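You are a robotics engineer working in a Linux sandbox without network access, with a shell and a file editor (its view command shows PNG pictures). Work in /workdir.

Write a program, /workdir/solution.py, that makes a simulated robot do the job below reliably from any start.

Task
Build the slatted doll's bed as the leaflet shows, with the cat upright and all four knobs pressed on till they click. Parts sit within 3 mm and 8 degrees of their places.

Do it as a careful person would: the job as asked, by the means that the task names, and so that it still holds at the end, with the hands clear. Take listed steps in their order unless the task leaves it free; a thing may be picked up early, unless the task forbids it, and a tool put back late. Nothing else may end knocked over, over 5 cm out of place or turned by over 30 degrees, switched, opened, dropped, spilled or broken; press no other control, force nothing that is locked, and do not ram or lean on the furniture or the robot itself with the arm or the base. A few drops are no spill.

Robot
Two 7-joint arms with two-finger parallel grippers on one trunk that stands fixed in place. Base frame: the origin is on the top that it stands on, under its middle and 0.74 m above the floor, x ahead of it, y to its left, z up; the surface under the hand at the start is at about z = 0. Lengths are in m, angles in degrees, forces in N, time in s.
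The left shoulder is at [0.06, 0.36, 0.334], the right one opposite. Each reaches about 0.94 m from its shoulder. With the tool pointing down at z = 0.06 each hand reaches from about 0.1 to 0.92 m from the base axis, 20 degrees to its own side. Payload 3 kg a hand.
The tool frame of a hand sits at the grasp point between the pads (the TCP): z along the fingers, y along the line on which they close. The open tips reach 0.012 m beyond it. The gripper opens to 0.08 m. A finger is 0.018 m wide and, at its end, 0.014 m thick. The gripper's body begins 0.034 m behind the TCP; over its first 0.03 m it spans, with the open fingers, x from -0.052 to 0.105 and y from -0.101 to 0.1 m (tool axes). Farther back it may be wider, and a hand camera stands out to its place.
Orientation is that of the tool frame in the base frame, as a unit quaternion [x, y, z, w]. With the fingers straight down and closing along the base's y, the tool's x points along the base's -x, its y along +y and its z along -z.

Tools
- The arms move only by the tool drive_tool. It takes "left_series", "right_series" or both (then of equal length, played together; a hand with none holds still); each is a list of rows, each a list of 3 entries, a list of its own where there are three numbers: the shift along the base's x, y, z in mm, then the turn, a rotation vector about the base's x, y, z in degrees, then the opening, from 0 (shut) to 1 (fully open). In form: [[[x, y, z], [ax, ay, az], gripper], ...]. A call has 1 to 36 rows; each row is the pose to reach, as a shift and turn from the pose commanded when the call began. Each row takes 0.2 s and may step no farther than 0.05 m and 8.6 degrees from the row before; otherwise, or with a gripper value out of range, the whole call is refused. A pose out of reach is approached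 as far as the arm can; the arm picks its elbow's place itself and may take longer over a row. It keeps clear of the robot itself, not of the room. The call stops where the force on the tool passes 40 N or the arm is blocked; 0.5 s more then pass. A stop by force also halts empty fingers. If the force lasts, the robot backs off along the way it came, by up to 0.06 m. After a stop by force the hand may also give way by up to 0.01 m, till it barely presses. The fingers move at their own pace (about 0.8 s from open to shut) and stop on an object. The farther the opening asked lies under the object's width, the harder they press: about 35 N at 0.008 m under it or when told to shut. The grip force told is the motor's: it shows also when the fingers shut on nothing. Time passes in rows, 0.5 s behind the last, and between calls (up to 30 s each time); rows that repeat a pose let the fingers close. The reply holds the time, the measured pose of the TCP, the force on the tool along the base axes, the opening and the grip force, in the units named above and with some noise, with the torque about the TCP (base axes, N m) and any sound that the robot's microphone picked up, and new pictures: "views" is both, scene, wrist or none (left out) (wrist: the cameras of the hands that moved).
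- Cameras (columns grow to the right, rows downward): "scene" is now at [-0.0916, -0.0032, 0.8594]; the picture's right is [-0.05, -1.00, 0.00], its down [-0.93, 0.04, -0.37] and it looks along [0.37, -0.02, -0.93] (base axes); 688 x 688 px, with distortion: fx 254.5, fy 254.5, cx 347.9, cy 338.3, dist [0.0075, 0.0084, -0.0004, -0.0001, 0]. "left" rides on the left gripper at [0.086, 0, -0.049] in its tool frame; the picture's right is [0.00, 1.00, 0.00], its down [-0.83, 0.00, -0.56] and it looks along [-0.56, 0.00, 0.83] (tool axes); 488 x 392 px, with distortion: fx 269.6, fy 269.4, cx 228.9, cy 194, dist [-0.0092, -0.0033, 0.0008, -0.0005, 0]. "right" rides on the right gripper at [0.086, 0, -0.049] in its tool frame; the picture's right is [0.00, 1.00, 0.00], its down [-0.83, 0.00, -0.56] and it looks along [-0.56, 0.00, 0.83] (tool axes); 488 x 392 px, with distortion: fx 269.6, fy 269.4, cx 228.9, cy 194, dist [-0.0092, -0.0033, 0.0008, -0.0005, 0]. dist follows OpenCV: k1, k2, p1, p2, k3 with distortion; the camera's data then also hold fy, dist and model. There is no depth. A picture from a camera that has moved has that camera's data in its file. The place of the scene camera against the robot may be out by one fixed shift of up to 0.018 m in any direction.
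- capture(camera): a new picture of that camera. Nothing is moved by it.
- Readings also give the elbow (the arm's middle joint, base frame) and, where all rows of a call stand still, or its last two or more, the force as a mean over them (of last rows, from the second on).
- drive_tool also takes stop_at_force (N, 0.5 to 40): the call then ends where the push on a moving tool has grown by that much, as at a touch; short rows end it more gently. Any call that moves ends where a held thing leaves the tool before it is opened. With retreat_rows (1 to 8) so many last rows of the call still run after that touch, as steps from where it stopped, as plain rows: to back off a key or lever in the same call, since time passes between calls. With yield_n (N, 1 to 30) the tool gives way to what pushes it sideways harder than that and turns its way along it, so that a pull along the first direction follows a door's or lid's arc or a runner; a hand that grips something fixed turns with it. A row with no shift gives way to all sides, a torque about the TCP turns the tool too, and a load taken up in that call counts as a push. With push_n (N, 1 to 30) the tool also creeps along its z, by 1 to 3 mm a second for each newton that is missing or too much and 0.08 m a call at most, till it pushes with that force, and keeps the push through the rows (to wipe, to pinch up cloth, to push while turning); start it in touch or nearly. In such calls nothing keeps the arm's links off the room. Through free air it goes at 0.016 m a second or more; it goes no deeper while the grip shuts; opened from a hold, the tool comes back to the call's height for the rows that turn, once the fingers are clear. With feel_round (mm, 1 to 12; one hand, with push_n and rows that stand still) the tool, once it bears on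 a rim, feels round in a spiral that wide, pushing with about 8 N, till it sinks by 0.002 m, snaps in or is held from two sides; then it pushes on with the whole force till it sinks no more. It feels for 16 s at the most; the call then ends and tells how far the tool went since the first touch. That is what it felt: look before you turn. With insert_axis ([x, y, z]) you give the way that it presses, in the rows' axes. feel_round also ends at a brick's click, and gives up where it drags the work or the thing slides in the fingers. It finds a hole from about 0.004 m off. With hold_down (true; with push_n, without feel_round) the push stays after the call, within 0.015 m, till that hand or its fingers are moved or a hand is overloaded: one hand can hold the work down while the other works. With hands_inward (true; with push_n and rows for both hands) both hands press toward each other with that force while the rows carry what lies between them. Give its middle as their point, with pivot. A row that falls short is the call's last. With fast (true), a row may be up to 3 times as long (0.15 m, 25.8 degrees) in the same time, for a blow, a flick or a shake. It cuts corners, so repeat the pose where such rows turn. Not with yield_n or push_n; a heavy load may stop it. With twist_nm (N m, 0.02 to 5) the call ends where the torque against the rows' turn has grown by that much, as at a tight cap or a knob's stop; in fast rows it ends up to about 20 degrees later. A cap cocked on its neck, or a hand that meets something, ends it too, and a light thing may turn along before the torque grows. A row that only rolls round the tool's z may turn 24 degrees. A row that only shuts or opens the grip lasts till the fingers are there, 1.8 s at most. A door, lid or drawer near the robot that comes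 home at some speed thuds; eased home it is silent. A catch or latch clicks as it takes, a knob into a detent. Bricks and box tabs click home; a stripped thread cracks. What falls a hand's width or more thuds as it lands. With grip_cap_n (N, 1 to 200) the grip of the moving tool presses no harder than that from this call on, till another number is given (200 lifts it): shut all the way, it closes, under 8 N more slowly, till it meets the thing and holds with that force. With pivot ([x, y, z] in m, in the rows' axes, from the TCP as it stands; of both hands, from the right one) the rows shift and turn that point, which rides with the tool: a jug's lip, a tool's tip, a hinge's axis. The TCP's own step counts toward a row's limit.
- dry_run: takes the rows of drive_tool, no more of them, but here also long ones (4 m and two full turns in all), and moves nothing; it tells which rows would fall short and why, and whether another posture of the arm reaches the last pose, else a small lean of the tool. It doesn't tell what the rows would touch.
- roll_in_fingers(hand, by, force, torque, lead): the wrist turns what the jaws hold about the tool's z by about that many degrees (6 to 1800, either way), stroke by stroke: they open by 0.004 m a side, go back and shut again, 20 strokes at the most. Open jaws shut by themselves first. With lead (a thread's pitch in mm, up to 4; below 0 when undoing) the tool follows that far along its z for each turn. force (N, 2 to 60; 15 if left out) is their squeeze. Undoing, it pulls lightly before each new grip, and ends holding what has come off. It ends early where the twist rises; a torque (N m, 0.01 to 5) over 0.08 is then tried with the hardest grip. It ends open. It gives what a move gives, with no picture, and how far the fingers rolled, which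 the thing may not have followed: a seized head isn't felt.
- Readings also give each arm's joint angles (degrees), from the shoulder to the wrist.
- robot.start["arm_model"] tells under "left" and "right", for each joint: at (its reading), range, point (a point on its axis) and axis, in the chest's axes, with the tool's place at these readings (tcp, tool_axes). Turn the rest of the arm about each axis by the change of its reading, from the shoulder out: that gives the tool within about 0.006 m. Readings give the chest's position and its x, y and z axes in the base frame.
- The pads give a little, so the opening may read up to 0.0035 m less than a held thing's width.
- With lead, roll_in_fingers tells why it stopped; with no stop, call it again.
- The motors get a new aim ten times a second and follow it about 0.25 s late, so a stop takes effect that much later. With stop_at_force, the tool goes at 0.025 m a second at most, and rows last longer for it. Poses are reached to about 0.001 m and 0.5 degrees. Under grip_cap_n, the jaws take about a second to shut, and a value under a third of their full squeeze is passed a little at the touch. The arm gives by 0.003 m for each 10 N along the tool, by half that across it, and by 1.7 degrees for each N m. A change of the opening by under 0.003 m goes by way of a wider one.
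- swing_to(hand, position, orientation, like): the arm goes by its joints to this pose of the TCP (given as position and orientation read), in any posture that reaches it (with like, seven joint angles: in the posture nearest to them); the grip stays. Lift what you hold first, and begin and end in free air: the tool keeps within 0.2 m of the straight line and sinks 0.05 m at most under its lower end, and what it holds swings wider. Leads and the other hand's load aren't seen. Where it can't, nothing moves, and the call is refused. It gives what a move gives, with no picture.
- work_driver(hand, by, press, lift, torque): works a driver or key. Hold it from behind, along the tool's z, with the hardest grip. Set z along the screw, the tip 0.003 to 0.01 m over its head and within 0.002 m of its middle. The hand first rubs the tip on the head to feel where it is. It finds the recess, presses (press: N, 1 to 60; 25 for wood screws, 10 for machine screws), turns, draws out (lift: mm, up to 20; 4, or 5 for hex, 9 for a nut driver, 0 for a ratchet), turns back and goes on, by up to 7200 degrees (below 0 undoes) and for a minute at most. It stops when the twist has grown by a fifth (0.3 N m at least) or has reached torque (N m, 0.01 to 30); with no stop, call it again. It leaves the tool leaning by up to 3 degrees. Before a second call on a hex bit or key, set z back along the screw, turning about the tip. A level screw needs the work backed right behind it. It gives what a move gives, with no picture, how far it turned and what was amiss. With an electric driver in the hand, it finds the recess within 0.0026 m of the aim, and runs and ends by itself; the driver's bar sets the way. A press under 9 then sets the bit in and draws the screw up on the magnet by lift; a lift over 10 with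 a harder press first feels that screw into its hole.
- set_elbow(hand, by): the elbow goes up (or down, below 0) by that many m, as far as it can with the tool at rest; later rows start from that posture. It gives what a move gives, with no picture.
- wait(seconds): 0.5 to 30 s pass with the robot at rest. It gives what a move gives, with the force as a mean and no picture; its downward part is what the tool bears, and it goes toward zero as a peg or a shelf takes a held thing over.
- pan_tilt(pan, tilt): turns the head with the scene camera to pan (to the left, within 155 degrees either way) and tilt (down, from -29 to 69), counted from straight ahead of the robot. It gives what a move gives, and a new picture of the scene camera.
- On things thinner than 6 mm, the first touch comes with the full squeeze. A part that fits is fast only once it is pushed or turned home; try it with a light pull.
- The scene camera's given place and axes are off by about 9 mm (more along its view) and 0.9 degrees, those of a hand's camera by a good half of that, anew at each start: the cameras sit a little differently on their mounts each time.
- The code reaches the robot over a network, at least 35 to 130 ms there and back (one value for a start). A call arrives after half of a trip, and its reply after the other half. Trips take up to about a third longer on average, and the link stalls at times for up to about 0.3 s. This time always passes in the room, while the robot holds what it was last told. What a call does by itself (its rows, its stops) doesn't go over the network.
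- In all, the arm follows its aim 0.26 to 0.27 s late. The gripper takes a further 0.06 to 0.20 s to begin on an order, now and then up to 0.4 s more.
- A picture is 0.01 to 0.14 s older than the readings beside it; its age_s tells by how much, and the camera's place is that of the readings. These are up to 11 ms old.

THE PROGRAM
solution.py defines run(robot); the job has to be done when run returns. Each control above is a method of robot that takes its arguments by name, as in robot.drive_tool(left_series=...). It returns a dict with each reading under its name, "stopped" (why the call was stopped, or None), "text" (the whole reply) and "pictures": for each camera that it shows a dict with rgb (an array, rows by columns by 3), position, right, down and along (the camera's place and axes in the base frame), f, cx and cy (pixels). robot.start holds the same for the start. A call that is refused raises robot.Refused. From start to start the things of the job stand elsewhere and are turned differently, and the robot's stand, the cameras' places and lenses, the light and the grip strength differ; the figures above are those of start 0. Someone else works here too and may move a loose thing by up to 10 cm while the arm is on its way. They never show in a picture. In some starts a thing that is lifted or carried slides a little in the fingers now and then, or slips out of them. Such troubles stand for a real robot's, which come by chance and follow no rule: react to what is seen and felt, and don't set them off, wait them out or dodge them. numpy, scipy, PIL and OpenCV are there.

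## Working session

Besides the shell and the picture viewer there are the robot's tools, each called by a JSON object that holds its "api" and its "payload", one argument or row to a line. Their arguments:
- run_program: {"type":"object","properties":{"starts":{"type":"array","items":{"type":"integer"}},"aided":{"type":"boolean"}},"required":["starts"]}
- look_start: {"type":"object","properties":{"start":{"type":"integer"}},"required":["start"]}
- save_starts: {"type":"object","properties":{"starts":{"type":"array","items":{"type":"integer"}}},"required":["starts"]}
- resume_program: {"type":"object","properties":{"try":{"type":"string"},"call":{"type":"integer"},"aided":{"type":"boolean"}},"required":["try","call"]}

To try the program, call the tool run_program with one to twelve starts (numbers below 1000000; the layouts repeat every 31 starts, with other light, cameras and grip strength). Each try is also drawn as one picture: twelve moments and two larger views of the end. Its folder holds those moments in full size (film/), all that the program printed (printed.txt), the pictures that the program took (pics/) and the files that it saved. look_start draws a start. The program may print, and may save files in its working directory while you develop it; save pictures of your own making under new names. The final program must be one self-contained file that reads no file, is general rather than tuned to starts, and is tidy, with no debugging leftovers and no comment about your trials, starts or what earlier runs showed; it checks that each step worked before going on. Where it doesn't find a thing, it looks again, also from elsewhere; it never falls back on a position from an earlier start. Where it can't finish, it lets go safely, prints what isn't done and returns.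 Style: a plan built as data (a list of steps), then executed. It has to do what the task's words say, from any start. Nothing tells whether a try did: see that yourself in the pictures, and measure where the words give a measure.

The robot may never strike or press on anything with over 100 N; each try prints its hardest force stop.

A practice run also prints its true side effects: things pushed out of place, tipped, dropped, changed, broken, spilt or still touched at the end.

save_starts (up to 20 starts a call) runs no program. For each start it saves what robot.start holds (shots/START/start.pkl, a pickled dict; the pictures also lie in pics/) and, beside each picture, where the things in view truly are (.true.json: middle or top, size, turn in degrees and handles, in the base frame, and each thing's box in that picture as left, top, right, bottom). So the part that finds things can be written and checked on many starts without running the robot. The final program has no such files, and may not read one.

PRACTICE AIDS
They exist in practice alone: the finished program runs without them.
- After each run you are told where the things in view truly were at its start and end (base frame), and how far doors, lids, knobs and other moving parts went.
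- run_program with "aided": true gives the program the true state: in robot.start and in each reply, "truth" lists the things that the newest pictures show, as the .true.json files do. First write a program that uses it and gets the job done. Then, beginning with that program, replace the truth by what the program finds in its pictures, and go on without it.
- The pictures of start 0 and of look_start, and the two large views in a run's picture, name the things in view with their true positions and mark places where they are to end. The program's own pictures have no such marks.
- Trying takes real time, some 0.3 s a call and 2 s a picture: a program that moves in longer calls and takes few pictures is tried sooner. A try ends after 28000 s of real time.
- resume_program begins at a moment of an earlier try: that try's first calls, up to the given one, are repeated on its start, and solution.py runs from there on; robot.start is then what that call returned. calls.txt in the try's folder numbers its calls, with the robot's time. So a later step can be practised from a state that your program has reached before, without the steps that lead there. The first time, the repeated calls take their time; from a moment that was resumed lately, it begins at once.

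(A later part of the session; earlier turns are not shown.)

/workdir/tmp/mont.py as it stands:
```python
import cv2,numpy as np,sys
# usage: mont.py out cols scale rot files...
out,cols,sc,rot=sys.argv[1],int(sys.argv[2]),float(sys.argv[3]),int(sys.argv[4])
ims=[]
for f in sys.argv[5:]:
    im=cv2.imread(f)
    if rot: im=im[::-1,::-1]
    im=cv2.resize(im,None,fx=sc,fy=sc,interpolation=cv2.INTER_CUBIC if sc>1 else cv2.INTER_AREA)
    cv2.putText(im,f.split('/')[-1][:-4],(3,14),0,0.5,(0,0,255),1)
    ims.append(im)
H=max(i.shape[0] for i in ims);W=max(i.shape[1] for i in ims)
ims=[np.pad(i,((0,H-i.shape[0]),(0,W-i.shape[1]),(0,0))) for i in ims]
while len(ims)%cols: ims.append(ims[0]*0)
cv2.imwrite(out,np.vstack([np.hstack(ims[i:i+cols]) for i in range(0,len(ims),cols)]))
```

```bash
cd /workdir && cat src/i_find.py src/j_bench.py
```

```text
# ---------------------------------------------------------------- finding things in pictures

CELL = 0.0025
WHOLE_TABLE = np.array([[-0.1, -0.85], [0.75, 1.1]])
LIKELY, SURE = 0.42, 0.62


def overhead(views, paint, height, region, blockers):
    """A map of a level: how much of the paint the pictures show at each cell, and how many of them show the cell."""
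    xs, ys = (np.arange(low, high, CELL) for low, high in region.T)
    votes, count = np.zeros((2, len(xs), len(ys)), np.float32)
    corners = np.stack(np.meshgrid(region[0, 0] + CELL * (np.arange(len(xs) // 4 + 1) * 4 + 1.5),
                                   region[0, 1] + CELL * (np.arange(len(ys) // 4 + 1) * 4 + 1.5), height,
                                   indexing="ij"), -1)[:, :, 0]
    for view in views:
        pixels = cv2.resize(np.float32(view.project(corners)), None, fx=4, fy=4)[:len(xs), :len(ys)]
        shown = cv2.remap(view.uncovered(blockers), pixels, None, cv2.INTER_LINEAR)
        votes += shown * sample(likeness(view.colours, paint), pixels)
        count += shown
    return votes, count


def footprint(shape, at):
    """A mask of the cells that a shape covers from above, about its middle."""
    size = int(shape.radius / CELL) + 5
    mask = np.zeros((2 * size + 1,) * 2, np.uint8)
    pieces = shape.hulls or np.split(shape.corners, len(shape.boxes))
    for piece in pieces:
        cells = ((piece - shape.middle) @ at[:2, :3].T / CELL + size)[:, ::-1]
        cv2.fillConvexPoly(mask, cv2.convexHull((cells * 16).astype(np.int32)), 1, shift=4)
    return mask


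def proposals(views, kind, rest, region, blockers, most):
    """The poses, in one way of resting, at which patches of the kind's paint have its outline: a list for each."""
    middle = apply(rest, kind.shape.middle)
    votes, count = overhead(views, kind.paint, middle[2] + 0.2 * (middle[2] - rest_height(kind, rest)), region, blockers)
    share = votes / (count + 0.6)
    lever = np.linalg.norm((apply(rest, kind.shape.corners) - middle)[:, :2], axis=1).max()
    period = 360 / kind.alike if abs(rest[2, 2]) > 0.9 else 360
    yaws = np.arange(0, period, min(30.0, np.degrees(0.011 / lever)))
    best, best_yaw = np.zeros((2,) + share.shape, np.float32)
    for yaw in yaws:
        mask = footprint(kind.shape, turn("z", yaw) @ rest)
        inner = cv2.erode(mask, np.ones((2, 2))) if mask.sum() > 60 else mask
        ring = cv2.dilate(mask, np.ones((7, 7))) - cv2.dilate(mask, np.ones((3, 3)))
        match = cv2.filter2D(share, -1, np.float32(inner / inner.sum() - 0.8 * ring / ring.sum()))
        best_yaw[match > best] = yaw
        best = np.maximum(best, match)
    cells = np.argwhere((best == ndimage.maximum_filter(best, 9)) & (best > max(0.15, 0.25 * best.max())))
    cells = sorted(cells, key=lambda cell: -best[tuple(cell)])[:most]
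    flips = (0, 180) if period > 180 else (0,)
    return [[shift(*region[0] + CELL * cell) @ turn("z", best_yaw[tuple(cell)] + flip) @ shift(*-middle[:2]) @ rest
             for flip in flips] for cell in cells]


def rest_height(kind, at):
    return apply(at, np.concatenate(kind.shape.hulls or [kind.shape.corners]))[:, 2].min()


def paint_share(views, kind, at, blockers):
    """How much of a thing that the pictures can show has its paint, and how many pictures' worth they show."""
    cores = kind.shape.cores
    sizes = cores.half.prod(1)
    random = np.random.default_rng(0)
    which = random.choice(len(cores), 60, p=sizes / sizes.sum())
    points = apply(at, cores.where[which, :3, 3] + random.uniform(-1, 1, (60, 3)) * np.maximum(cores.half[which] - 0.002, 0))
    shares = [np.zeros(0)]
    for view in views:
        pixels = view.project(points)
        shown = view.inside(pixels) & ~hidden(points, view.camera[:3, 3], view.body + blockers)
        shares.append(likeness(sample(view.colours, pixels[None])[0], kind.paint)[shown])
    shares = np.concatenate(shares)
    return float(shares.sum() / (len(shares) + 3)), len(shares) / len(points)


def best_views(views, kind, at, blockers, most=4):
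    """The pictures that show most of a thing's edges, for its size in them."""
    worth = [len(visible_edges(view, kind.shape, at, blockers, 4.0)[0]) for view in views]
    return [views[k] for k in np.argsort(worth)[::-1][:most] if worth[k] >= 4]


def follow(views, kind, at, blockers, reach=0.006, turn_reach=6.0):
    """Fixes a resting thing that is about at a pose. Gives its pose and how well the pictures bear it out (0 to 1)."""
    views = best_views(views, kind, at, blockers)
    if not views:
        return at, 0.0
    turns = kind.alike < ROUND or abs(at[2, 2]) < 0.9
    at = search(views, kind.shape, at, blockers, reach, turn_reach * turns)[0]
    spread = np.multiply(LEVEL_SPREAD, [1, 1, max(turns, 1e-3)])
    values, _, agreement = fit(lambda v: [(view, view.camera, kind.shape, on_level(at, v), blockers) for view in views], spread)
    at = on_level(at, values)
    painted, shown = paint_share(views, kind, at, blockers)
    outline = search(views, kind.shape, at, blockers, 0.0)[1]
    print('   ', kind.name, at[:2, 3].round(3), round(at[2, 2], 1), 'agree %.2f outline %.2f paint %.2f shown %.1f' % (agreement, outline, painted, shown)) if VERBOSE > 1 else 0  #DEV
    return at, (agreement + outline) / 2 * min(1.0, 0.3 + painted) * min(1.0, 0.65 + shown / 4)


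def track_frame(views, at, blockers):
    """The frame's pose from close by, where it was last seen or a few millimetres off; and how sure that is."""
    def fitted(start, reaches):
        values, _, agreement = fit(lambda v: [(view, view.camera, FRAME.shape, on_level(start, v), blockers)
                                              for view in views], [0.002, 0.002, 0.005], reaches)
        return on_level(start, values), agreement

    found = fitted(at, (4.0, 2.5, 1.5))
    if found[1] < 0.8:
        slid = search(views, FRAME.shape, at, blockers, 0.009, 4.0)[0]
        found = max(found, fitted(slid, (3.0, 2.0, 1.5)), key=lambda item: item[1])
    return found


def track_held(view, kind, at, blockers):
    """The pose of a part between the pads, which may have slid or turned there; and how sure that is."""
    pads = view.tool @ shift(*PAD_MIDDLE) @ turn("x", 90)

    def fitted(start, reaches):
        def moved(values):
            return pads @ twist(values) @ inverse(pads) @ start

        spread = [0.002, 0.002, 0.0002, 0.002, 0.002, 0.003 if kind is CAP else 0.03]
        values, _, agreement = fit(lambda v: [(view, view.camera, kind.shape, moved(v), blockers)], spread, reaches)
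        return moved(values), agreement

    found = fitted(at, (4.0, 2.5, 1.5))
    if found[1] < 0.75:
        for reach, turn_reach in ((0.012, 16.0), (0.003, 3.0)):
            at = search([view], kind.shape, at, blockers, reach, turn_reach, plane=pads)[0]
        found = max(found, fitted(at, (3.0, 2.0, 1.5)), key=lambda item: item[1])
    return found


def find(views, kind, blockers, region=WHOLE_TABLE, wanted=1, least=LIKELY):
    """The likeliest poses of so many things of a kind, as (score, pose)."""
    found = []
    for rest in kind.rests:
        for guesses in proposals(views, kind, rest, region, blockers, wanted + 4):
            for guess in guesses:
                lever = np.linalg.norm(np.ptp(apply(guess, kind.shape.corners)[:, :2], axis=0)) / 2
                at, score = follow(views, kind, guess, blockers, 0.006, min(45.0, np.degrees(0.014 / lever)))
                found = distinct(kind, found + [(score, at)])
            if sum(score > SURE for score, _ in found) >= wanted:
                return found[:wanted]
    return [(score, at) for score, at in found[:wanted] if score > least]


def distinct(kind, found):
    """The surest first, and none that takes the room of a surer one."""
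    kept, cores = [], kind.shape.cores
    for score, at in sorted(found, key=lambda item: -item[0]):
        if all(gaps(cores.moved(at), cores.moved(other)).min() > -0.002 for _, other in kept):
            kept.append((score, at))
    return kept


def find_leaflets(views):
    """The leaflets that stand along the far side of the table."""
    def best(at, *reaches):
        some = best_views(views, LEAFLET, at, Boxes(), 4)
        return search(some, LEAFLET.shape, at, Boxes(), *reaches, doubt=100) if some else (at, 0.0)

    def apart_from(found, distance):
        kept = []
        for at, score in sorted(found, key=lambda item: -item[1]):
            if all(np.abs(at[:2, 3] - other[:2, 3]).max() > distance for other, _ in kept):
                kept.append((at, score))
        return kept

    rough = [best(shift(x, y), 0.055, 5.0, 0.007) for x in (0.47, 0.56, 0.65) for y in np.arange(-0.9, 1.0, 0.1)]
    exact = [best(at, 0.014, 2.0, 0.002) for at, _ in apart_from(rough, 0.015)[:12]]
    print('leaflets', [(at[:2, 3].round(3).tolist(), round(score, 2)) for at, score in apart_from(exact, 0.015)[:6]]) if VERBOSE else 0  #DEV
    return [at for at, score in apart_from(exact, 0.4) if score > 0.25]


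def find_clutter(views, known):
    """Boxes over whatever else lies on the table: low ones over narrow patches, tall ones over wide patches."""
    region = np.array([[0.0, WHOLE_TABLE[0, 1]], [0.7, WHOLE_TABLE[1, 1]]])
    votes, count = overhead(views, "table", 0.015, region, known.grown(0.002))
    mask = cv2.morphologyEx(np.uint8((votes < 0.25 * count) & (count > 0.9)), cv2.MORPH_OPEN, np.ones((3, 3)))
    labels, count = ndimage.label(mask)
    inset = ndimage.distance_transform_edt(mask) * CELL
    patches, boxes = [np.argwhere(labels == k + 1) for k in range(count)], Boxes()
    while patches:
        cells = patches.pop()
        middle, size, angle = cv2.minAreaRect(np.float32(cells))
        if len(cells) < 0.7 * size[0] * size[1] and min(size) * CELL > 0.03:
            along = cells[:, np.ptp(cells, axis=0).argmax()]
            patches += [cells[along <= along.mean()], cells[along > along.mean()]]
            continue
        height = 0.17 if inset[tuple(cells.T)].max() > 0.025 else 0.032
        at = shift(*region[0] + CELL * np.array(middle), height / 2) @ turn("z", angle)
        is_shadow = gaps(Boxes(at, (0, 0, height / 2)), known)[0] < 0.018 and min(size) * CELL < 0.025
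        if not is_shadow:
            boxes += Boxes(at, ((size[0] + 1) * CELL / 2, (size[1] + 1) * CELL / 2, height / 2))
    return boxes


# ---------------------------------------------------------------- what is known of the work top

KIT = {PANEL: 1, TALL_POST: 2, SLAT: 4, HEAD_RAIL: 1, LATH: 5, FOOT_RAIL: 1, SHORT_POST: 2, CAP: 2, BALL: 2}


class Thing:
    def __init__(self, kind, at):
        self.kind, self.at = kind, at

    @property
    def boxes(self):
        return self.kind.shape.boxes.moved(self.at)

    @property
    def middle(self):
        return apply(self.at, self.kind.shape.middle)


class Bench:
    """The frame with the parts built into it (posed in its axes), the loose parts, and all else on the table."""

    def __init__(self):
        self.frame, self.holder, self.leaflets = None, None, []
        self.built, self.loose, self.clutter, self.bounds = [], [], Boxes(), Boxes()

    def built_boxes(self):
        return joined(part.boxes for part in self.built).moved(self.frame.at) if self.frame else Boxes()

    def known(self, *left_out):
        things = [self.frame, self.holder] + self.leaflets + self.loose
        return joined(thing.boxes for thing in things if thing and thing not in left_out) + self.built_boxes()

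    def obstacles(self, *left_out):
        return self.known(*left_out) + self.clutter + self.bounds

    def lacking(self, kind):
        return KIT[kind] - sum(part.kind is kind for part in self.built + self.loose)

    def find_holder(self, views):
        """The holder is taken the way round in which its sockets hold the most."""
        def filled(at):
            return sum(paint_share(views, kind, at @ socket, Boxes())[0] for kind in SOCKETS for socket in SOCKETS[kind])

        guesses = sum(proposals(views, HOLDER, HOLDER.rests[0], WHOLE_TABLE, self.known(), 3), [])
        if guesses:
            at = max(guesses, key=filled)
            content = joined(kind.shape.boxes.moved(at @ socket) for kind in SOCKETS for socket in SOCKETS[kind])
            at, score = follow(views, HOLDER, at, self.known() + content, 0.012, 5.0)
            print('holder', round(score, 2), round(filled(at), 1)) if VERBOSE else 0  #DEV
            self.holder = Thing(HOLDER, at) if score > 0.3 else None

    def find_in_holder(self, views):
        expected = [Thing(kind, self.holder.at @ socket) for kind in SOCKETS for socket in SOCKETS[kind]]
        for part in expected:
            others = self.known() + joined(other.boxes for other in expected if other is not part)
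            if self.lacking(part.kind) and all(np.linalg.norm(part.middle - o.middle) > 0.02 for o in self.loose):
                at, score = follow(views, part.kind, part.at, others, 0.003, 5.0)
                print(part.kind.name, round(score, 2), (at - part.at)[:2, 3] * 1e3) if VERBOSE else 0  #DEV
                if score > LIKELY:
                    self.loose.append(Thing(part.kind, at))

    def find_loose(self, views, kind, region=WHOLE_TABLE):
        """Adds the parts of a kind that are lacking, as far as the pictures show them."""
        if self.lacking(kind):
            found = find(views, kind, self.known(), region, self.lacking(kind))
            print(kind.name, [(round(float(s), 2), round(a[2, 2])) for s, a in found]) if VERBOSE else 0  #DEV
            self.loose += [Thing(kind, at) for _, at in found]

    def missing(self, view, blockers=Boxes()):
        """The loose parts that a picture ought to show and doesn't."""
        shares = [paint_share([view], part.kind, part.at, self.known(part) + blockers) for part in self.loose]
        return [part for part, (painted, shown) in zip(self.loose, shares) if shown > 0.7 and painted < 0.25]

    def update(self, views, region):
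        """Brings up to date whatever these pictures show, and looks in a region for the parts that are lacking."""
        for thing in [self.frame, self.holder] + self.loose:
            others = self.known(thing)
            if thing and paint_share(views, thing.kind, thing.at, others)[1] > 0.7:
                at, score = follow(views, thing.kind, thing.at, others, 0.004, 3.0)
                if score > LIKELY:
                    thing.at = at
                elif thing in self.loose:
                    self.loose.remove(thing)
                else:
                    self.find_again(views, thing, region)
        for kind in KIT:
            self.find_loose(views, kind, region)
        self.clutter = self.clutter[gaps(self.clutter, joined(part.boxes for part in self.loose)) > 0]

    def find_again(self, views, thing, region):
        """Finds the frame or the holder after it was moved, taking it that it wasn't turned end for end."""
        others = joined(other.boxes for other in self.leaflets + self.loose)
        for _, at in find(views, thing.kind, others, region, least=0.3):
            thing.at = at if (at[:2, 0] @ thing.at[:2, 0]) > 0 else at @ turn("z", 180)
            if thing is self.holder:
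                self.find_in_holder(views)

    def take_stock(self, views):
        self.leaflets = [Thing(LEAFLET, at) for at in find_leaflets(views)]
        self.find_holder(views)
        if self.holder:
            self.find_in_holder(views)
        for kind in KIT:
            self.find_loose(views, kind)
        parts = joined(part.boxes for part in self.loose + [self.frame])
        self.leaflets = [leaflet for leaflet in self.leaflets if gaps(leaflet.boxes, parts).min() > -0.01]
        self.clutter = find_clutter(views, self.known())
```

```bash
cd /workdir && cat src/k_grasp.py src/l_eyes.py
```

```text
# ---------------------------------------------------------------- choosing grips

HOLDS = {LATH: ((0, 0), (0, 2)), SLAT: ((0, 0), (0, 1)), PANEL: ((0, 0), (0, 2)), TALL_POST: ((1, 0),),
         SHORT_POST: ((1, 0),), HEAD_RAIL: ((0, 0), (0, 2)), FOOT_RAIL: ((0, 0), (0, 2)), BALL: ((1, 0),), CAP: ((0, 0),)}
ROUND_CONTACT = {BALL: box((-13, -2, 19), (13, 2, 23)), CAP: box((-12, -2, 0), (12, 2, 14.2))}
STEEPEST_LEAN = 66.0
FINGER_GAPS = (0.008, 0.005, 0.0022)


class Grips:
    """Ways to hold a part: the tool's poses in its axes, the widths between the pads, and how poor each hold is."""

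    def __init__(self, tools, widths, costs):
        self.tools, self.widths, self.costs = np.reshape(tools, (-1, 4, 4)), np.atleast_1d(widths), np.atleast_1d(costs)

    def __getitem__(self, index):
        return Grips(self.tools[index], self.widths[index], self.costs[index])


def face_grips(kind, piece, axis):
    """The grips that close on one piece of a part along one of its axes."""
    contact = ROUND_CONTACT.get(kind, kind.shape.boxes[piece])
    middle, half, plane = contact.where[0, :3, 3], contact.half[0], [k for k in range(3) if k != axis]
    lines = []
    for k in range(3):
        step = np.clip(half[k] / 6, 0.0015, 0.008)
        count = int((half[k] + 0.006) / step) if k in plane else 0
        lines.append(np.arange(-count, count + 1) * step)
    spots = np.stack(np.meshgrid(*lines), -1).reshape(-1, 3)
    closing, first = np.eye(3)[axis], -np.eye(3)[plane[1]]
    tools, overlaps, offsets = [], [], []
    for spin in axes_about(axis, np.radians(np.arange(0, 360, 15))):
        axes = spin @ np.array([np.cross(closing, first), closing, first]).T
        pad = (PAD - PAD_MIDDLE) @ axes.T
        touch = np.clip((half[plane] - np.abs(spots[:, None, plane] + pad[:, plane])) / MM + 0.5, 0, 1).prod(2)
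        tools += [pose(middle + spot - axes @ PAD_MIDDLE, axes) for spot in spots]
        overlaps.append(touch.sum(1))
        offsets.append(np.linalg.norm(touch @ pad, axis=1) / np.maximum(touch.sum(1), 1))
    tools, overlap, offset = np.array(tools), np.concatenate(overlaps), np.concatenate(offsets)
    share = overlap / overlap.max()
    keep = share > 0.42
    keep[keep] = gaps(PALM.moved(tools[keep]), kind.shape.boxes, 0.004).reshape(-1, len(PALM)).min(1) > 0.002
    aside = np.linalg.norm((tools[:, :3, 3] + tools[:, :3, :3] @ PAD_MIDDLE)[:, :2], axis=1)
    costs = 5 * (1 - share) ** 2 + (offset / 0.008) ** 2 + aside / 0.01 + 2.0 * (axis != 0)
    return Grips(tools[keep], np.full(keep.sum(), 2 * half[axis]), costs[keep])


@functools.cache
def grips_of(kind):
    faces = [face_grips(kind, piece, axis) for piece, axis in HOLDS[kind]]
    return Grips(*(np.concatenate([getattr(face, name) for face in faces]) for name in ("tools", "widths", "costs")))


class Stance:
    """How an arm meets a part at a pose: the grip, the opening of the jaws, and its postures there and above."""

    def __init__(self, hand, at, grip, width, opening, column, rise, cost):
        self.hand, self.at, self.grip, self.width, self.opening = hand, at, grip, width, opening
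        self.column, self.rise, self.cost = column, rise, cost


class Site:
    """A pose at which one arm is to take up or set down a part, and what each grip costs there.

    The costs start as low guesses, one for each grip and each turn that leaves the part alike; they are made
    exact only for those that come into question.
    """

    def __init__(self, arm, kind, at, grips, least_rise, banned=()):
        self.arm, self.kind, self.grips, self.least_rise = arm, kind, grips, least_rise
        self.turns = np.array([at @ turn("z", 360 * k / kind.alike) for k in range(kind.alike)])
        self.tools = self.turns @ grips.tools[:, None]
        self.top = apply(at, kind.shape.corners)[:, 2].max()
        self.costs = np.full(self.tools.shape[:2], np.inf)
        self.openings, self.stances = np.zeros(self.costs.shape), {}
        lean = np.degrees(np.arccos(np.clip(-self.tools[..., 2, 2], -1, 1)))
        lowest = self.tools[..., 2, 3] + np.minimum(self.tools[..., 2, :3] @ [0.009, 0, 0.012],
                                                    self.tools[..., 2, :3] @ [-0.009, 0, 0.012])
        usable = (lean < STEEPEST_LEAN) & (np.abs(self.tools[..., 2, 1]) < 0.16) & (lowest > 0.0012)
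        self.family = np.full(self.costs.shape, -1)
        keys = np.concatenate([self.tools[usable][:, :3, 1:3].reshape(-1, 6) * 20, self.tools[usable][:, :3, 3] / 0.06
                               - apply(at, kind.shape.middle) / 0.06], 1)
        self.family[usable] = np.unique(keys.round().astype(int), axis=0, return_inverse=True)[1].ravel()
        for k in range(self.family.max() + 1):
            members = self.family == k
            tool = self.tools[members][(grips.costs[:, None] + 0 * lean)[members].argmin()]
            if not any(distance < 0.05 and angle < 8 for distance, angle in (apart(tool, other) for other in banned)):
                crowded = np.linalg.norm(apply(tool, (0, 0, -0.207)) - SHOULDER[OTHER[arm.hand]]) < 0.3
                effort = strain(postures(arm.hand, tool, 6.0)).min(initial=np.inf) + 3.0 * crowded
                self.costs[members] = effort + (lean[members] / 25) ** 2

    def rises(self, tools):
        return np.maximum(self.least_rise, self.top + 0.03 - tools[..., 2, 3])

    def check_room(self, cells):
        """Finds the widest opening that is free on the way down, for several grips at once."""
        tools, widths = self.tools[cells], self.grips.widths[cells[0]]
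        sweep = np.repeat(tools[:, None], 4, 1)
        sweep[..., 2, 3] += self.rises(tools)[:, None] * [0, 0.2, 0.55, 1]
        around = self.arm.things[self.arm.things.where[:, 2, 3] > -0.1]

        def room(boxes, others, poses=sweep):
            return gaps(boxes.moved(poses), others, 0.013).reshape(len(poses), -1).min(1)

        free = np.minimum(room(PALM + WRIST.grown(0.005), self.arm.things) - 0.002,
                          room(PALM + WRIST, self.arm.body) - BODY_MARGIN + 0.004)
        best = np.full(len(tools), -1.0)
        for gap, width in itertools.product(FINGER_GAPS, np.unique(widths)):
            some = (widths == width) & (free > 0) & (best < min(gap, 0.004)) & (width + 2 * gap <= 0.08)
            if some.any():
                fingers = finger_boxes(width + 2 * gap)
                least = np.minimum(np.minimum(room(fingers, around + self.arm.body, sweep[some]), gap), free[some])
                better = np.nonzero(some)[0][least > best[some]]
                self.openings[cells[0][better], cells[1][better]] = width + 2 * gap
                best[some] = np.maximum(best[some], least)
        self.costs[cells] += np.where(best > 0.0003, 3 * np.maximum(0, 1 - best / 0.004) ** 2, np.inf)

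    def check_arm(self, cell):
        """Finds the arm's postures for one grip; where it has none, grips that are much the same go as well."""
        tool, rise = self.tools[cell], float(self.rises(self.tools[cell]))
        joints = self.arm.posture(tool)[0]
        column = None if joints is None else self.arm.column(tool, joints, (0, 0, rise))
        if column is None:
            self.costs[self.family == self.family[cell]] = np.inf
        else:
            self.stances[cell] = Stance(self.arm.hand, self.turns[cell[1]], self.grips.tools[cell[0]],
                                        self.grips.widths[cell[0]], self.openings[cell], column, rise, self.costs[cell])


def best_stances(sites, limit=30.0, extra=0.0):
    """The cost of the best grip that serves at all these sites, and its stance at each; or no stances."""
    grips = sites[0].grips
    while True:
        totals = grips.costs + extra + sum(site.costs.min(1) for site in sites)
        order = np.argsort(totals)[:min(40, (totals < limit).sum())]
        if not len(order):
            return np.inf, None
        cells = [(int(order[0]), int(site.costs[order[0]].argmin())) for site in sites]
        rough = next((site for site, cell in zip(sites, cells) if not site.openings[cell]), None)
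        unsure = next(((site, cell) for site, cell in zip(sites, cells) if cell not in site.stances), None)
        if rough:
            turns = rough.costs[order].argmin(1)
            new = rough.openings[order, turns] == 0
            rough.check_room((order[new], turns[new]))
        elif unsure:
            unsure[0].check_arm(unsure[1])
        else:
            return float(totals[order[0]]), [site.stances[cell] for site, cell in zip(sites, cells)]


# ---------------------------------------------------------------- moving about and looking

SURVEY = {"left": ((0.37, 0.1, 0, 15), (0.37, 0.4, 0, 15), (0.37, 0.7, 0, 15),
                   (0.28, 0.85, 180, 22), (0.28, 0.55, 180, 22), (0.28, 0.25, 180, 22)),
          "right": ((0.37, -0.5, 0, 15), (0.37, -0.2, 0, 15),
                    (0.28, -0.05, 180, 22), (0.28, -0.35, 180, 22), (0.28, -0.62, 180, 22))}
UNSEEN = box((-400, -2000, 0), (1200, 2000, 150)) + box((500, -2000, 0), (1200, 2000, 290))


class Mover:
    """Takes the arms about among what is known, one at a time, and looks at things."""

    def __init__(self, robot):
        self.rig, self.bench = Rig(robot), Bench()
        self.held = dict.fromkeys(HANDS)
        self.bench.clutter = UNSEEN

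    def load(self, hand):
        return self.held[hand].boxes if self.held[hand] else Boxes()

    def arm(self, hand):
        other = OTHER[hand]
        return Arm(hand, self.bench.obstacles(), self.rig.boxes(other) + self.load(other).moved(self.rig.tool(other)),
                   self.rig.width(hand), self.load(hand))

    def lone_arm(self, hand, *left_out):
        """The arm as it will stand once the other is parked."""
        other = OTHER[hand]
        parked = arm_boxes(other, PARKED) + hand_boxes(0.08).moved(tool_pose(other, PARKED))
        return Arm(hand, self.bench.obstacles(*left_out), parked, self.rig.width(hand), self.load(hand))

    def is_parked(self, hand):
        return np.abs(self.rig.joints(hand) - PARKED).max() < 8

    def travel(self, hand, joints, tool=None):
        way = self.arm(hand).way(self.rig.joints(hand), joints)
        if way is None:
            raise Trouble(f"there is no free way for the {hand} arm")
        for posture in way[:-1]:
            self.rig.swing(hand, posture)
        self.rig.swing(hand, joints, tool)

    def park(self, hand):
        if not self.is_parked(hand):
            self.travel(hand, PARKED)

    def look(self, hand, target, distance, azimuth=None, lean=15.0, leeway=50.0):
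        """A picture of a point from about such a place, or from the next best that the arm gets to; or None."""
        arm, options = self.lone_arm(hand), []
        turns = np.arange(-180, 180, 30.0) if azimuth is None else np.arange(-leeway, leeway + 1, 25.0)
        for turned, leaned, farther in itertools.product(turns, (0, 12, -12, 25), (0, 0.05, 0.11)):
            tool = camera_pose(target, distance + farther, (azimuth or 0) + turned, lean + leaned)
            cost = (azimuth is not None) * abs(turned) / 20 + abs(leaned) / 10 + farther / 0.03
            options.append((cost, tool))
        costs, tools = (np.array(values) for values in zip(*options))
        free = np.minimum(*arm.hand_room(tools)) > 0.018
        blockers = arm.body + self.bench.known()[gaps(self.bench.known(), Boxes(shift(*target), (0, 0, 0))) > 0.004]
        ranked = []
        for cost, tool in sorted(zip(costs[free], tools[free]), key=lambda item: item[0]):
            if len(ranked) >= 4 and cost > sorted(item[0] for item in ranked)[1]:
                break
            joints, effort = arm.posture(tool)
            if joints is not None and not hidden(np.array([target]), (tool @ MOUNT)[:3, 3], blockers)[0]:
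                ranked.append((cost + effort + np.abs(joints - self.rig.joints(hand)).max() / 90, joints))
        for _, joints in sorted(ranked, key=lambda item: item[0])[:4]:
            try:
                self.park(OTHER[hand])
                self.travel(hand, joints)
                return self.rig.view(hand)
            except Dropped:
                raise
            except Trouble as trouble:
                print("  look:", trouble)  #DEV
                continue
        return None

    def survey(self):
        """Looks the whole table over, calibrates both cameras on the frame, and takes stock of the parts."""
        rig, bench = self.rig, self.bench
        for hand in HANDS:
            rig.slide(hand, (0, 0, max(0.001, 0.37 - rig.tool(hand)[2, 3])), 0.04)
        views = [self.look(hand, (x, y, 0), 0.42 / np.cos(np.radians(lean)), azimuth, lean)
                 for hand in HANDS for x, y, azimuth, lean in SURVEY[hand]]
        views = [view for view in views if view]
        found = find(views, FRAME, Boxes(), least=0.2)
        if not found:
            raise Trouble("the frame is nowhere to be seen")
        frame = calibrate(views, found[0][1], Boxes())[0]
        middle = apply(frame, (0, 0, FRAME_TOP * MM))
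        close = [self.look(hand, middle, distance, azimuth, lean) for hand in HANDS[::-1]
                 for azimuth, distance, lean in ((0, 0.25, 12), (90, 0.21, 28), (180, 0.25, 12), (270, 0.21, 28))]
        views += [view for view in close if view]
        frame = calibrate(views, frame, Boxes())[0]
        frame = max((track_frame(views[-6:], at, Boxes()) for at in (frame, frame @ turn("z", 180))),
                    key=lambda found: found[1])[0]
        frame, agreement = calibrate(views, frame, Boxes())
        print("calibrated", round(agreement, 2), sum(view is not None for view in close), rig.reading["t"])  #DEV
        bench.frame = Thing(FRAME, frame)
        bench.take_stock(views)

    def review(self, hand, point, distance=0.3):
        """Looks at the surroundings of a point from opposite sides, and brings what is known of them up to date."""
        point, views = np.array([point[0], point[1], 0.0]), []
        for eye in (hand, OTHER[hand]):
            for azimuth in (0, 180, 90, 270):
                if len(views) < 2:
                    views += filter(None, [self.look(eye, point, distance, azimuth)])
        if views:
            self.bench.update(views, point[:2] + np.array([[-1], [1]]) * 0.9 * distance)
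```

```bash
cd /workdir && cat src/m_build.py src/z_plan.py tmp/r1.py tmp/dev_log.py tmp/lg.py tmp/vis.py tmp/tl.py tmp/g1.py tmp/f4.py
```

```text
# ---------------------------------------------------------------- taking parts up and building them in

ENTRY, HOVER = 0.0025, 0.012


class Misplaced(Trouble):
    """A thing is not where it was last seen."""

    def __init__(self, thing):
        super().__init__(f"the {thing.kind.name} is not where it was")
        self.point = thing.middle


class Guesswork:
    """Where a hole may really lie, about the place where it is thought to be, given the tries that missed it."""

    def __init__(self):
        line = np.arange(-30, 31) * 0.1 * MM
        self.spots = np.stack(np.meshgrid(line, line, indexing="ij"), -1)
        self.odds = (1 + (self.spots ** 2).sum(-1) / (0.9 * MM) ** 2) ** -2.5

    def missed(self, spot):
        self.odds *= 1 - 0.9 * (np.linalg.norm(self.spots - spot, axis=-1) < 0.55 * MM)

    def best(self):
        odds = ndimage.gaussian_filter(self.odds, 3.5)
        return self.spots[np.unravel_index(odds.argmax(), odds.shape)]


class Builder(Mover):
    def choose(self, step):
        """The part for a step and one arm's stances at it and at its seat; parts that would get shut in go first."""
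        bench, grips, options = self.bench, grips_of(step.kind), []
        parts = [part for part in bench.loose if part.kind is step.kind]
        for hand in HANDS:
            seat = Site(self.lone_arm(hand), step.kind, bench.frame.at @ step.seat, grips, step.depth + HOVER)
            for part in parts:
                cost, stances = best_stances([Site(self.lone_arm(hand, part), step.kind, part.at, grips, 0.04), seat])
                near = gaps(part.boxes, bench.frame.boxes, 0.1).min()
                if stances:
                    options.append((cost + self.is_parked(hand) + 120 * near, part, *stances))
        if not options:
            raise Trouble("no hand can both take the part and reach its seat")
        return min(options, key=lambda option: option[0])[1:]

    def go_above(self, stance):
        self.park(OTHER[stance.hand])
        self.travel(stance.hand, stance.column[-1], shift(z=stance.rise) @ stance.at @ stance.grip)

    def take(self, part, stance):
        """Looks at a part once more from just above, grips it and lifts it."""
        rig, hand = self.rig, stance.hand
        if not 0 <= rig.jaws[hand] - stance.opening < 0.001:
            rig.set_jaws(hand, stance.opening)
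        self.go_above(stance)
        view = rig.view(hand)
        at, score = follow([view], part.kind, stance.at, self.bench.known(part), 0.005, 4.0)
        print("  seen %.2f" % score, (at - stance.at)[:2, 3].round(4) / MM, round(apart(at, stance.at)[1], 1), end="")  #DEV
        for gone in [part] * (score < 0.33) + self.bench.missing(view):
            self.bench.loose.remove(gone)
            raise Misplaced(gone)
        part.at, tool = at, at @ stance.grip
        rig.place_tool(hand, shift(z=stance.rise) @ tool)
        stopped = rig.slide(hand, tool[:3, 3] - rig.tool(hand)[:3, 3], 0.005, stop_at_force=8)
        if stopped or apart(rig.tool(hand), tool)[0] > 0.003:
            rig.slide(hand, (0, 0, tool[2, 3] + stance.rise - rig.tool(hand)[2, 3]))
            raise Trouble(f"the hand did not get down to the part ({stopped})")
        rig.set_jaws(hand, 0)
        if not -0.0036 < rig.width(hand) - stance.width < 0.002:
            rig.set_jaws(hand, stance.opening)
            rig.slide(hand, (0, 0, stance.rise))
            raise Trouble("the fingers did not close on the part")
        rig.holding[hand] = rig.width(hand)
        self.bench.loose.remove(part)
        self.held[hand] = Thing(part.kind, squared(inverse(rig.tool(hand)) @ at, stance.grip))
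        rig.view(hand)  #DEV
        rig.slide(hand, (0, 0, stance.rise))

    def sight(self, hand):
        """Measures the held part and the frame in one picture."""
        bench, held, view = self.bench, self.held[hand], self.rig.view(hand)
        at, held_score = track_held(view, held.kind, view.tool @ held.at, bench.known())
        change = difference(held.at, inverse(view.tool) @ at)
        if held_score > 0.5 and max(np.abs(change[0]).max() / 0.0032, np.abs(change[1]).max() / 1.2) > 1:
            held.at = inverse(view.tool) @ at
        frame, score = track_frame([view], bench.frame.at, bench.known(bench.frame) + held.boxes.moved(view.tool))
        print(" | held %.2f" % held_score, (change[0] / MM).round(1), change[1].round(1), "frame %.2f" % score, ((frame - bench.frame.at)[:2, 3] / MM).round(1), round(apart(frame, bench.frame.at)[1], 2), end="")  #DEV
        if score < 0.55:
            raise Misplaced(bench.frame)
        bench.frame.at = frame

    def insert(self, hand, step, turned):
        """Lowers the held part into its seat, feeling for the way in where it lands beside it."""
        rig, held = self.rig, self.held[hand]
        for _ in range(3):
            self.sight(hand)
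            seat, hole = self.bench.frame.at @ turned, Guesswork()
            rig.place_tool(hand, shift(z=step.depth + ENTRY + 0.003) @ seat @ inverse(held.at))

            def off():
                return (rig.tool(hand) @ held.at - seat)[:3, 3]

            rig.slide(hand, np.array([0, 0, step.depth + ENTRY]) - off(), 0.002)
            for _ in range(5):
                aside, way = np.append(hole.best() - off()[:2], 0), off()[2] + 0.002
                rig.rows(hand, [aside - (0, 0, drop) for drop in np.linspace(0, way, min(36, int(way / MM) + 2))],
                         stop_at_force=5)
                print(" >", (off() / MM).round(1), end="")  #DEV
                if off()[2] < (0.006 if step.kind.alike == ROUND else 0.002):
                    return
                hole.missed(off()[:2])
                rig.slide(hand, (0, 0, 0.003), 0.002)
            rig.slide(hand, (0, 0, step.depth + HOVER - off()[2]), 0.005)
        raise Trouble("the part would not go in")

    def press_on(self, hand):
        rig = self.rig
        z = rig.tool(hand)[2, 3]  #DEV
        stopped = rig.slide(hand, (0, 0, -0.016), 0.0007, stop_at_force=28)
        print(" press", round((rig.tool(hand)[2, 3] - z) / MM, 1), stopped, rig.reading[f"{hand}_ft_force"], [line for line in rig.reading["text"].splitlines() if "heard" in line], end="")  #DEV

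    def build(self, step):
        rig, bench = self.rig, self.bench
        hand = next((hand for hand in HANDS if self.held[hand]), None)
        if hand is None:
            part, source, target = self.choose(step)
            hand = self.active = source.hand
            print(str(step).replace(" at ", ""), hand[0], round(rig.reading["t"]), end="")  #DEV
            self.take(part, source)
        else:
            grips = Grips(inverse(self.held[hand].at), rig.width(hand), 0.0)
            stances = best_stances([Site(self.lone_arm(hand), step.kind, bench.frame.at @ step.seat, grips, step.depth + HOVER)])[1]
            if not stances:
                raise Trouble("the part can't be brought to its seat")
            target = stances[0]
        turned = inverse(bench.frame.at) @ target.at
        self.go_above(target)
        self.insert(hand, step, turned)
        if step.kind.alike == ROUND:
            self.press_on(hand)
        rig.set_jaws(hand, target.opening)
        self.held[hand] = None
        top = apply(bench.frame.at @ turned, step.kind.shape.corners)[:, 2].max()
        rig.slide(hand, (0, 0, top + 0.035 - rig.tool(hand)[2, 3]))
        view = rig.view(hand)
        at = bench.frame.at @ turned
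        values, _, agreement = fit(lambda v: [(view, view.camera, step.kind.shape, shift(*v) @ at, bench.known())], [0.002] * 3, (4, 2.5, 1.5))
        print(" | check %.2f" % agreement, (values / MM).round(1))  #DEV
        bench.built.append(Thing(step.kind, step.seat))

    def carry_out(self, step):
        """Builds one part in, trying again after whatever goes wrong on the way."""
        for _ in range(5):
            try:
                return self.build(step)
            except Dropped:
                print("\n DROPPED", self.rig.reading["t"], self.rig.tool(self.active)[:3, 3].round(3), self.rig.reading["stopped"])  #DEV
                self.held[self.active] = None
                self.rig.set_jaws(self.active, 0.04)
                self.review(self.active, self.rig.tool(self.active)[:3, 3], 0.36)
            except Misplaced as trouble:
                print("\n", trouble)  #DEV
                self.review(self.active, trouble.point)
        raise Trouble("it went wrong too often")


def squared(at, grip):
    """A part's pose in the tool's axes after the pads have centred it and turned it square to them."""
    closing = at[:3, :3] @ grip[:3, 1]
    pad = apply(at @ grip, PAD_MIDDLE)
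    square = Rotation.align_vectors([(0, 1, 0)], [closing])[0].as_matrix()
    return shift(pad[0], 0, pad[2]) @ pose(axes=square) @ shift(*-pad) @ at


# ---------------------------------------------------------------- the plan

class Step:
    """One part to be built in: its seat in the frame's axes (mm), and how far above the seat it first can touch."""

    def __init__(self, kind, x, y, z, depth):
        self.kind, self.seat, self.depth = kind, shift(x * MM, y * MM, z * MM), depth * MM

    def __str__(self):
        return "{} at ({:.0f}, {:.0f})".format(self.kind.name, *self.seat[:2, 3] / MM)


PLAN = ([Step(LATH, x, 0, 44, 6) for x in LATH_XS]
        + [Step(TALL_POST, -POST_X, y, 35, 15) for y in (-POST_Y, POST_Y)]
        + [Step(SLAT, -POST_X, y, 34, 16) for y in SLAT_YS]
        + [Step(HEAD_RAIL, -POST_X, 0, 135, 26)]
        + [Step(SHORT_POST, POST_X, y, 35, 15) for y in (-POST_Y, POST_Y)]
        + [Step(PANEL, POST_X, 0, 34, 16), Step(FOOT_RAIL, POST_X, 0, 95, 26)]
        + [Step(BALL, -POST_X, y, 151.2, 10) for y in (-POST_Y, POST_Y)]
        + [Step(CAP, POST_X, y, 111.2, 10) for y in (-POST_Y, POST_Y)])


def run(robot):
    np.set_printoptions(suppress=True)
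    b = Builder(robot)
    b.survey()
    print({k.name: b.bench.lacking(k) for k in KIT if b.bench.lacking(k)})
    for step in PLAN:
        try:
            b.carry_out(step)
        except Trouble as e:
            print('\nTROUBLE', step, repr(e)); break
    print('t', b.rig.reading['t'])


# ---- dev logging
import pickle as _pickle, time as _time
class _Log:
    def __init__(self, robot):
        self._r = robot; self.start = robot.start; self.Refused = robot.Refused
        self._f = open('log.pkl', 'wb'); self._n = 0
        _pickle.dump(('start', {}, robot.start), self._f); self._f.flush()
    def __getattr__(self, name):
        fn = getattr(self._r, name)
        def call(**kw):
            try:
                out = fn(**kw)
            except self.Refused as e:
                _pickle.dump((name, kw, {'refused': str(e)}), self._f); self._f.flush()
                raise
            self._n += 1
            _pickle.dump((name, kw, out), self._f); self._f.flush()
            return out
        return call
_run = run
def run(robot):
    return _run(_Log(robot))
import pickle,sys,numpy as np,glob
sys.path.insert(0,'/workdir')
np.set_printoptions(precision=4,suppress=True,linewidth=170)
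def rundir(run,start=None):
    return sorted(glob.glob(f'/workdir/runs/{int(run):03d}_*' if start is None else f'/workdir/runs/{int(run):03d}_start{start}'))[0]
def load(run,start=None):
    if isinstance(run,tuple): run,start=run
    out=[]
    with open(rundir(run,start)+'/log.pkl','rb') as f:
        while True:
            try: out.append(pickle.load(f))
            except Exception: break
    return out
import sys; sys.path.insert(0,'/workdir/tmp')
from lg import *
import glob
exec(''.join(open(f).read() for f in sorted(glob.glob('/workdir/src/[a-y]_*.py'))))
ERR0={'left':np.array([.58,-1.27,-3.13,6.15,6.29,2.37])*1e-3,'right':np.array([3.28,2.08,-2.14,8.83,3.01,0])*1e-3,'scene':np.zeros(6)}
def cams(err=None):
    c={h:Camera() for h in HANDS}
    for h in HANDS:
        if err is not None: c[h].mount_error=err[h]
    return c
def rtool(r,h): return pose(r[h+'_position'],Rotation.from_quat(r[h+'_orientation']).as_matrix())
def getviews(run,C,only=None):
    V=[];last=None
    for i,(n,kw,r) in enumerate(load(run)):
        if 'left_position' in r: last=r
        if n!='capture' or (only is not None and not only(i,len(V))): continue
        for h,p in r.get('pictures',{}).items():
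            if h=='scene': continue
            o=OTHER[h]; q=last[o+'_joint angles']
            body=MAST+PEDESTALS+arm_boxes(o,q)+hand_boxes(last[o+'_grip_width']).moved(rtool(last,o))+finger_boxes(last[h+'_grip_width']).moved(rtool(last,h))
            v=View(p,C[h],rtool(last,h),body); v.name=h; v.rgb=p['rgb']; v.call=i; v.r=last; V.append(v)
    return V
def draw(v,items,sc=4,crop=True,pad=14,gain=1.0,size=None,rot=True,boxes=None):
    im=cv2.resize(np.clip(v.rgb[...,::-1]*gain,0,255).astype('u1'),None,fx=sc,fy=sc,interpolation=cv2.INTER_CUBIC); allp=[]
    for it in items:
        shape,at=it[:2]; bl=it[2] if len(it)>2 else Boxes()
        P,uv,n=visible_edges(v,shape,at,bl); allp.append(uv)
        for u in uv: cv2.circle(im,tuple(int(round(c*4)) for c in (u+0.5)*sc-0.5),4,(0,0,255),-1,cv2.LINE_AA,2)
    for w,h in (zip(boxes.where,boxes.half+boxes.skin[:,None]) if boxes is not None else ()):
        if (apply(inverse(v.camera),apply(w,CORNERS*h))[:,2]<0.02).any(): continue
        c=(v.project(apply(w,CORNERS*h))+0.5)*sc-0.5
        for i in range(8):
            for b in (1,2,4):
                if not i&b: cv2.line(im,tuple(int(a) for a in c[i]),tuple(int(a) for a in c[i|b]),(0,255,0),1,cv2.LINE_AA)
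    if crop:
        allp=np.concatenate(allp)
        if len(allp)==0: return None
        lo=np.maximum(allp.min(0)-pad,0)*sc; hi=(allp.max(0)+pad)*sc
        im=im[int(lo[1]):int(hi[1]),int(lo[0]):int(hi[0])]
    if size: 
        k=size/max(im.shape[:2]); im=cv2.resize(im,None,fx=k,fy=k,interpolation=cv2.INTER_AREA if k<1 else cv2.INTER_CUBIC)
    return np.ascontiguousarray(im[::-1,::-1]) if rot and v.name!='scene' else im
def sheet(ims,cols,out='/workdir/tmp/a.png'):
    ims=[i for i in ims if i is not None]
    H=max(i.shape[0] for i in ims);W=max(i.shape[1] for i in ims)
    ims=[np.pad(i,((0,H-i.shape[0]),(0,W-i.shape[1]),(0,0))) for i in ims]
    while len(ims)%cols: ims.append(ims[0]*0)
    cv2.imwrite(out,np.vstack([np.hstack(ims[i:i+cols]) for i in range(0,len(ims),cols)]))

KIND={'doll bed frame':FRAME,'bed lath':LATH,'headboard slat':SLAT,'footboard panel':PANEL,'tall bed post':TALL_POST,'short bed post':SHORT_POST,'head rail':HEAD_RAIL,'foot rail':FOOT_RAIL,'ball knob':BALL,'flat knob':CAP,'slat holder':HOLDER}
def truth_of(run):
    out=[]
    for n,kw,r in load(run):
        for t in r.get('truth') or []:
            if not any(t['name']==o['name'] and np.linalg.norm(np.subtract(t['centre'],o['centre']))<0.01 for o in out): out.append(t)
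    return out
def true_pose(t):
    k=KIND[t['name']]; return shift(*t['centre'][:2])@turn('z',t['yaw'])
SURVEYS={s:14 for s in (0,12,16)}|{s:15 for s in (1,2,3,4,5,6,7,8,9,10,11,13)}
def zero(): return {k:np.zeros(6) for k in ERR0}
def calibrated(run):
    """views of a full run with cameras calibrated as in the run"""
    C=cams(); V=getviews(run,C); n=next(i for i,v in enumerate(V) if v.r[v.name+'_grip_width']<.07 or i==len(V)-1)
    S=V[:n]; F=find([v for v in S if v.nominal[2,3]>.38][:11],FRAME,Boxes(),least=.2)[0][1]; F=calibrate(S[:11],F,Boxes())[0]; F=calibrate(S,F,Boxes())[0]
    F=max((track_frame(S[-6:],a,Boxes()) for a in (F,F@turn('z',180))),key=lambda f:f[1])[0]; F=calibrate(S,F,Boxes())[0]
    return V,F,n
# timeline: tl.py run start [from to]
from lg import *
L=load(int(sys.argv[1]),int(sys.argv[2])); a=int(sys.argv[3]) if len(sys.argv)>3 else 0; b=int(sys.argv[4]) if len(sys.argv)>4 else None
last=None;n=0
for i,(name,kw,r) in enumerate(L):
    if 'refused' not in r and name!='start': n+=1
    if i in range(len(L))[a:b]:
        h=kw.get('hand') or kw.get('camera') or ('left' if 'left_series' in kw else 'right')
        if 'refused' in r: print(i,name,h,'REFUSED',r['refused'],np.round(kw.get('position',0),3),np.round(kw.get('like',0)))
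        elif name=='capture': print(i,n,'capture',h)
        else: print(i,n,name[:5],h[0],r['t'],np.round(r[h+'_position'],4),np.round(r[h+'_joint angles']).astype(int),'w',r[h+'_grip_width'],'F',r[h+'_ft_force'],(r['stopped'] or '')[:30],[l for l in r['text'].splitlines() if l.startswith('heard')] or '')
import sys,glob,pickle,time
exec(''.join(open(f).read() for f in sorted(glob.glob('/workdir/src/[a-z]_*.py'))))
np.set_printoptions(precision=1,suppress=True,linewidth=170)
K={k.name:k for k in KIT}
def bench(s):
    d=pickle.load(open(f'/workdir/tmp/stock/{s}.pkl','rb')); B=Bench(); B.frame=Thing(FRAME,d['frame']); B.holder=Thing(HOLDER,d['holder'])
    B.leaflets=[Thing(LEAFLET,a) for a in d['leaflets']]; B.loose=[Thing(K[n],a) for n,a in d['loose']]; B.clutter=Boxes(*d['clutter']); return B
def parked(h): return arm_boxes(h,PARKED)+hand_boxes(.08).moved(tool_pose(h,PARKED))
def lean(st): return round(np.degrees(np.arccos(np.clip(-(st.at@st.grip)[2,2],-1,1))))
if __name__=='__main__':
  V=int(sys.argv[1])
  t=time.time(); print({k.name:len(grips_of(k).costs) for k in KIT},round(time.time()-t,1)) if V else 0
  for s in map(int,sys.argv[2:]):
    B=bench(s); t=time.time(); bad=[]; line=''
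    for step in PLAN:
        best=(np.inf,None,None); parts=[p for p in B.loose if p.kind is step.kind]; can={}
        for h in HANDS:
            G=grips_of(step.kind)
            place=Site(Arm(h,B.obstacles(),parked(OTHER[h])),step.kind,B.frame.at@step.seat,G,step.depth+0.012)
            can[h[0]+'seat']=best_stances([place])[0]<np.inf
            for p in parts:
                pick=Site(Arm(h,B.obstacles(p),parked(OTHER[h])),step.kind,p.at,G,0.04)
                c,st=best_stances([pick,place],min(30,best[0]))
                if c<best[0]: best=(c,st,p)
                if best[1] is None: can[h[0]+'pick']=can.get(h[0]+'pick',False) or best_stances([pick])[0]<np.inf
        c,st,p=best
        if st is None: bad.append((str(step),[k for k in can if can[k]],parts and parts[0].at[:2,3].round(2).tolist())); p=parts[0] if parts else None; line+=' X'
        else:
            line+=' %s%.0f'%(st[0].hand[0],c)+('/%d,%d'%(lean(st[0]),lean(st[1])) if lean(st[0])+lean(st[1]) else '')
            if V: print(step,st[0].hand,round(c,1),'tcp',st[0].grip[:3,3]*1e3,'lean',lean(st[0]),lean(st[1]),'open',[round((x.opening-x.width)*500,1) for x in st],'cost',[round(float(x.cost),1) for x in st],round(time.time()-t,1))
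        if p: B.loose.remove(p)
        B.built.append(Thing(step.kind,step.seat))
    print(s,line,'t',round(time.time()-t),bad,flush=True)
from vis import *
import vis,time,os
np.set_printoptions(precision=1)
vis.VERBOSE=int(sys.argv[1])
def plan_view(B,extra=Boxes(),sc=700):
    im=np.full((int(.9*sc),int(1.9*sc),3),255,'u1')
    def poly(bx,c):
        for w,h in zip(bx.where,bx.half+bx.skin[:,None]):
            p=apply(w,CORNERS*h); cv2.polylines(im,[cv2.convexHull(np.int32(np.c_[1.1-p[:,1],.75-p[:,0]]*sc))],True,c,1)
    poly(B.known(),(0,0,0)); poly(B.clutter,(0,0,255)); poly(MAST+PEDESTALS,(180,180,180)); poly(extra,(255,0,0))
    return im
os.makedirs('stock',exist_ok=True)
for s in map(int,sys.argv[2:]):
    C=cams(); V=[v for v in getviews((SURVEYS[s],s),C) if v.nominal[2,3]>0.4]; T=truth_of((SURVEYS[s],s))
    t=time.time(); F,a=calibrate(V,find(V,FRAME,Boxes(),least=.2)[0][1],Boxes())
    B=Bench(); B.frame=Thing(FRAME,F); B.take_stock(V)
    e=[min([np.linalg.norm(p.middle-t['centre'])*1e3 for p in B.loose+[B.frame] if p.kind is KIND[t['name']]]+[999]) for t in T if t['name'] in KIND and KIND[t['name']] is not HOLDER]
    sc={}
    for p in B.loose: sc.setdefault(p.kind.name,[]).append(follow(V,p.kind,p.at,B.known(p),0.002,1)[1])
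    print(s,'cal',round(a,2),'lack',{k.name:B.lacking(k) for k in KIT if B.lacking(k)},'maxerr',np.sort(e)[-2:],'low',[(k,round(min(v),2)) for k,v in sc.items() if min(v)<.58],'leaf',len(B.leaflets))
    im=plan_view(B,sc=340); cv2.putText(im,str(s),(5,25),0,.8,(0,0,255),2); cv2.imwrite(f'stock/{s}.png',im)
    pickle.dump(dict(frame=F,holder=B.holder.at,leaflets=[l.at for l in B.leaflets],loose=[(p.kind.name,p.at) for p in B.loose],clutter=(B.clutter.where,B.clutter.half)),open(f'stock/{s}.pkl','wb'))
```

View /workdir/start0/pics/000_scene.png

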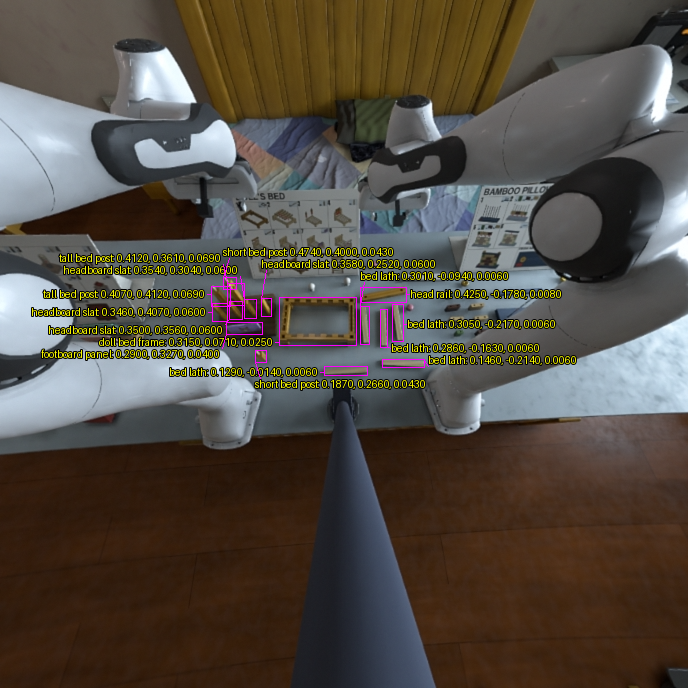

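```bash
cd /workdir && python tmp/mont.py tmp/a.png 3 1 0 $(for s in 0 1 2 3 4 5 6 7 8 9 10 11 12 13 16; do echo tmp/stock/$s.png; done) && python -c "
import cv2; print(cv2.imread('/workdir/tmp/a.png').shape)"
```

```text
(1530, 1938, 3)
```

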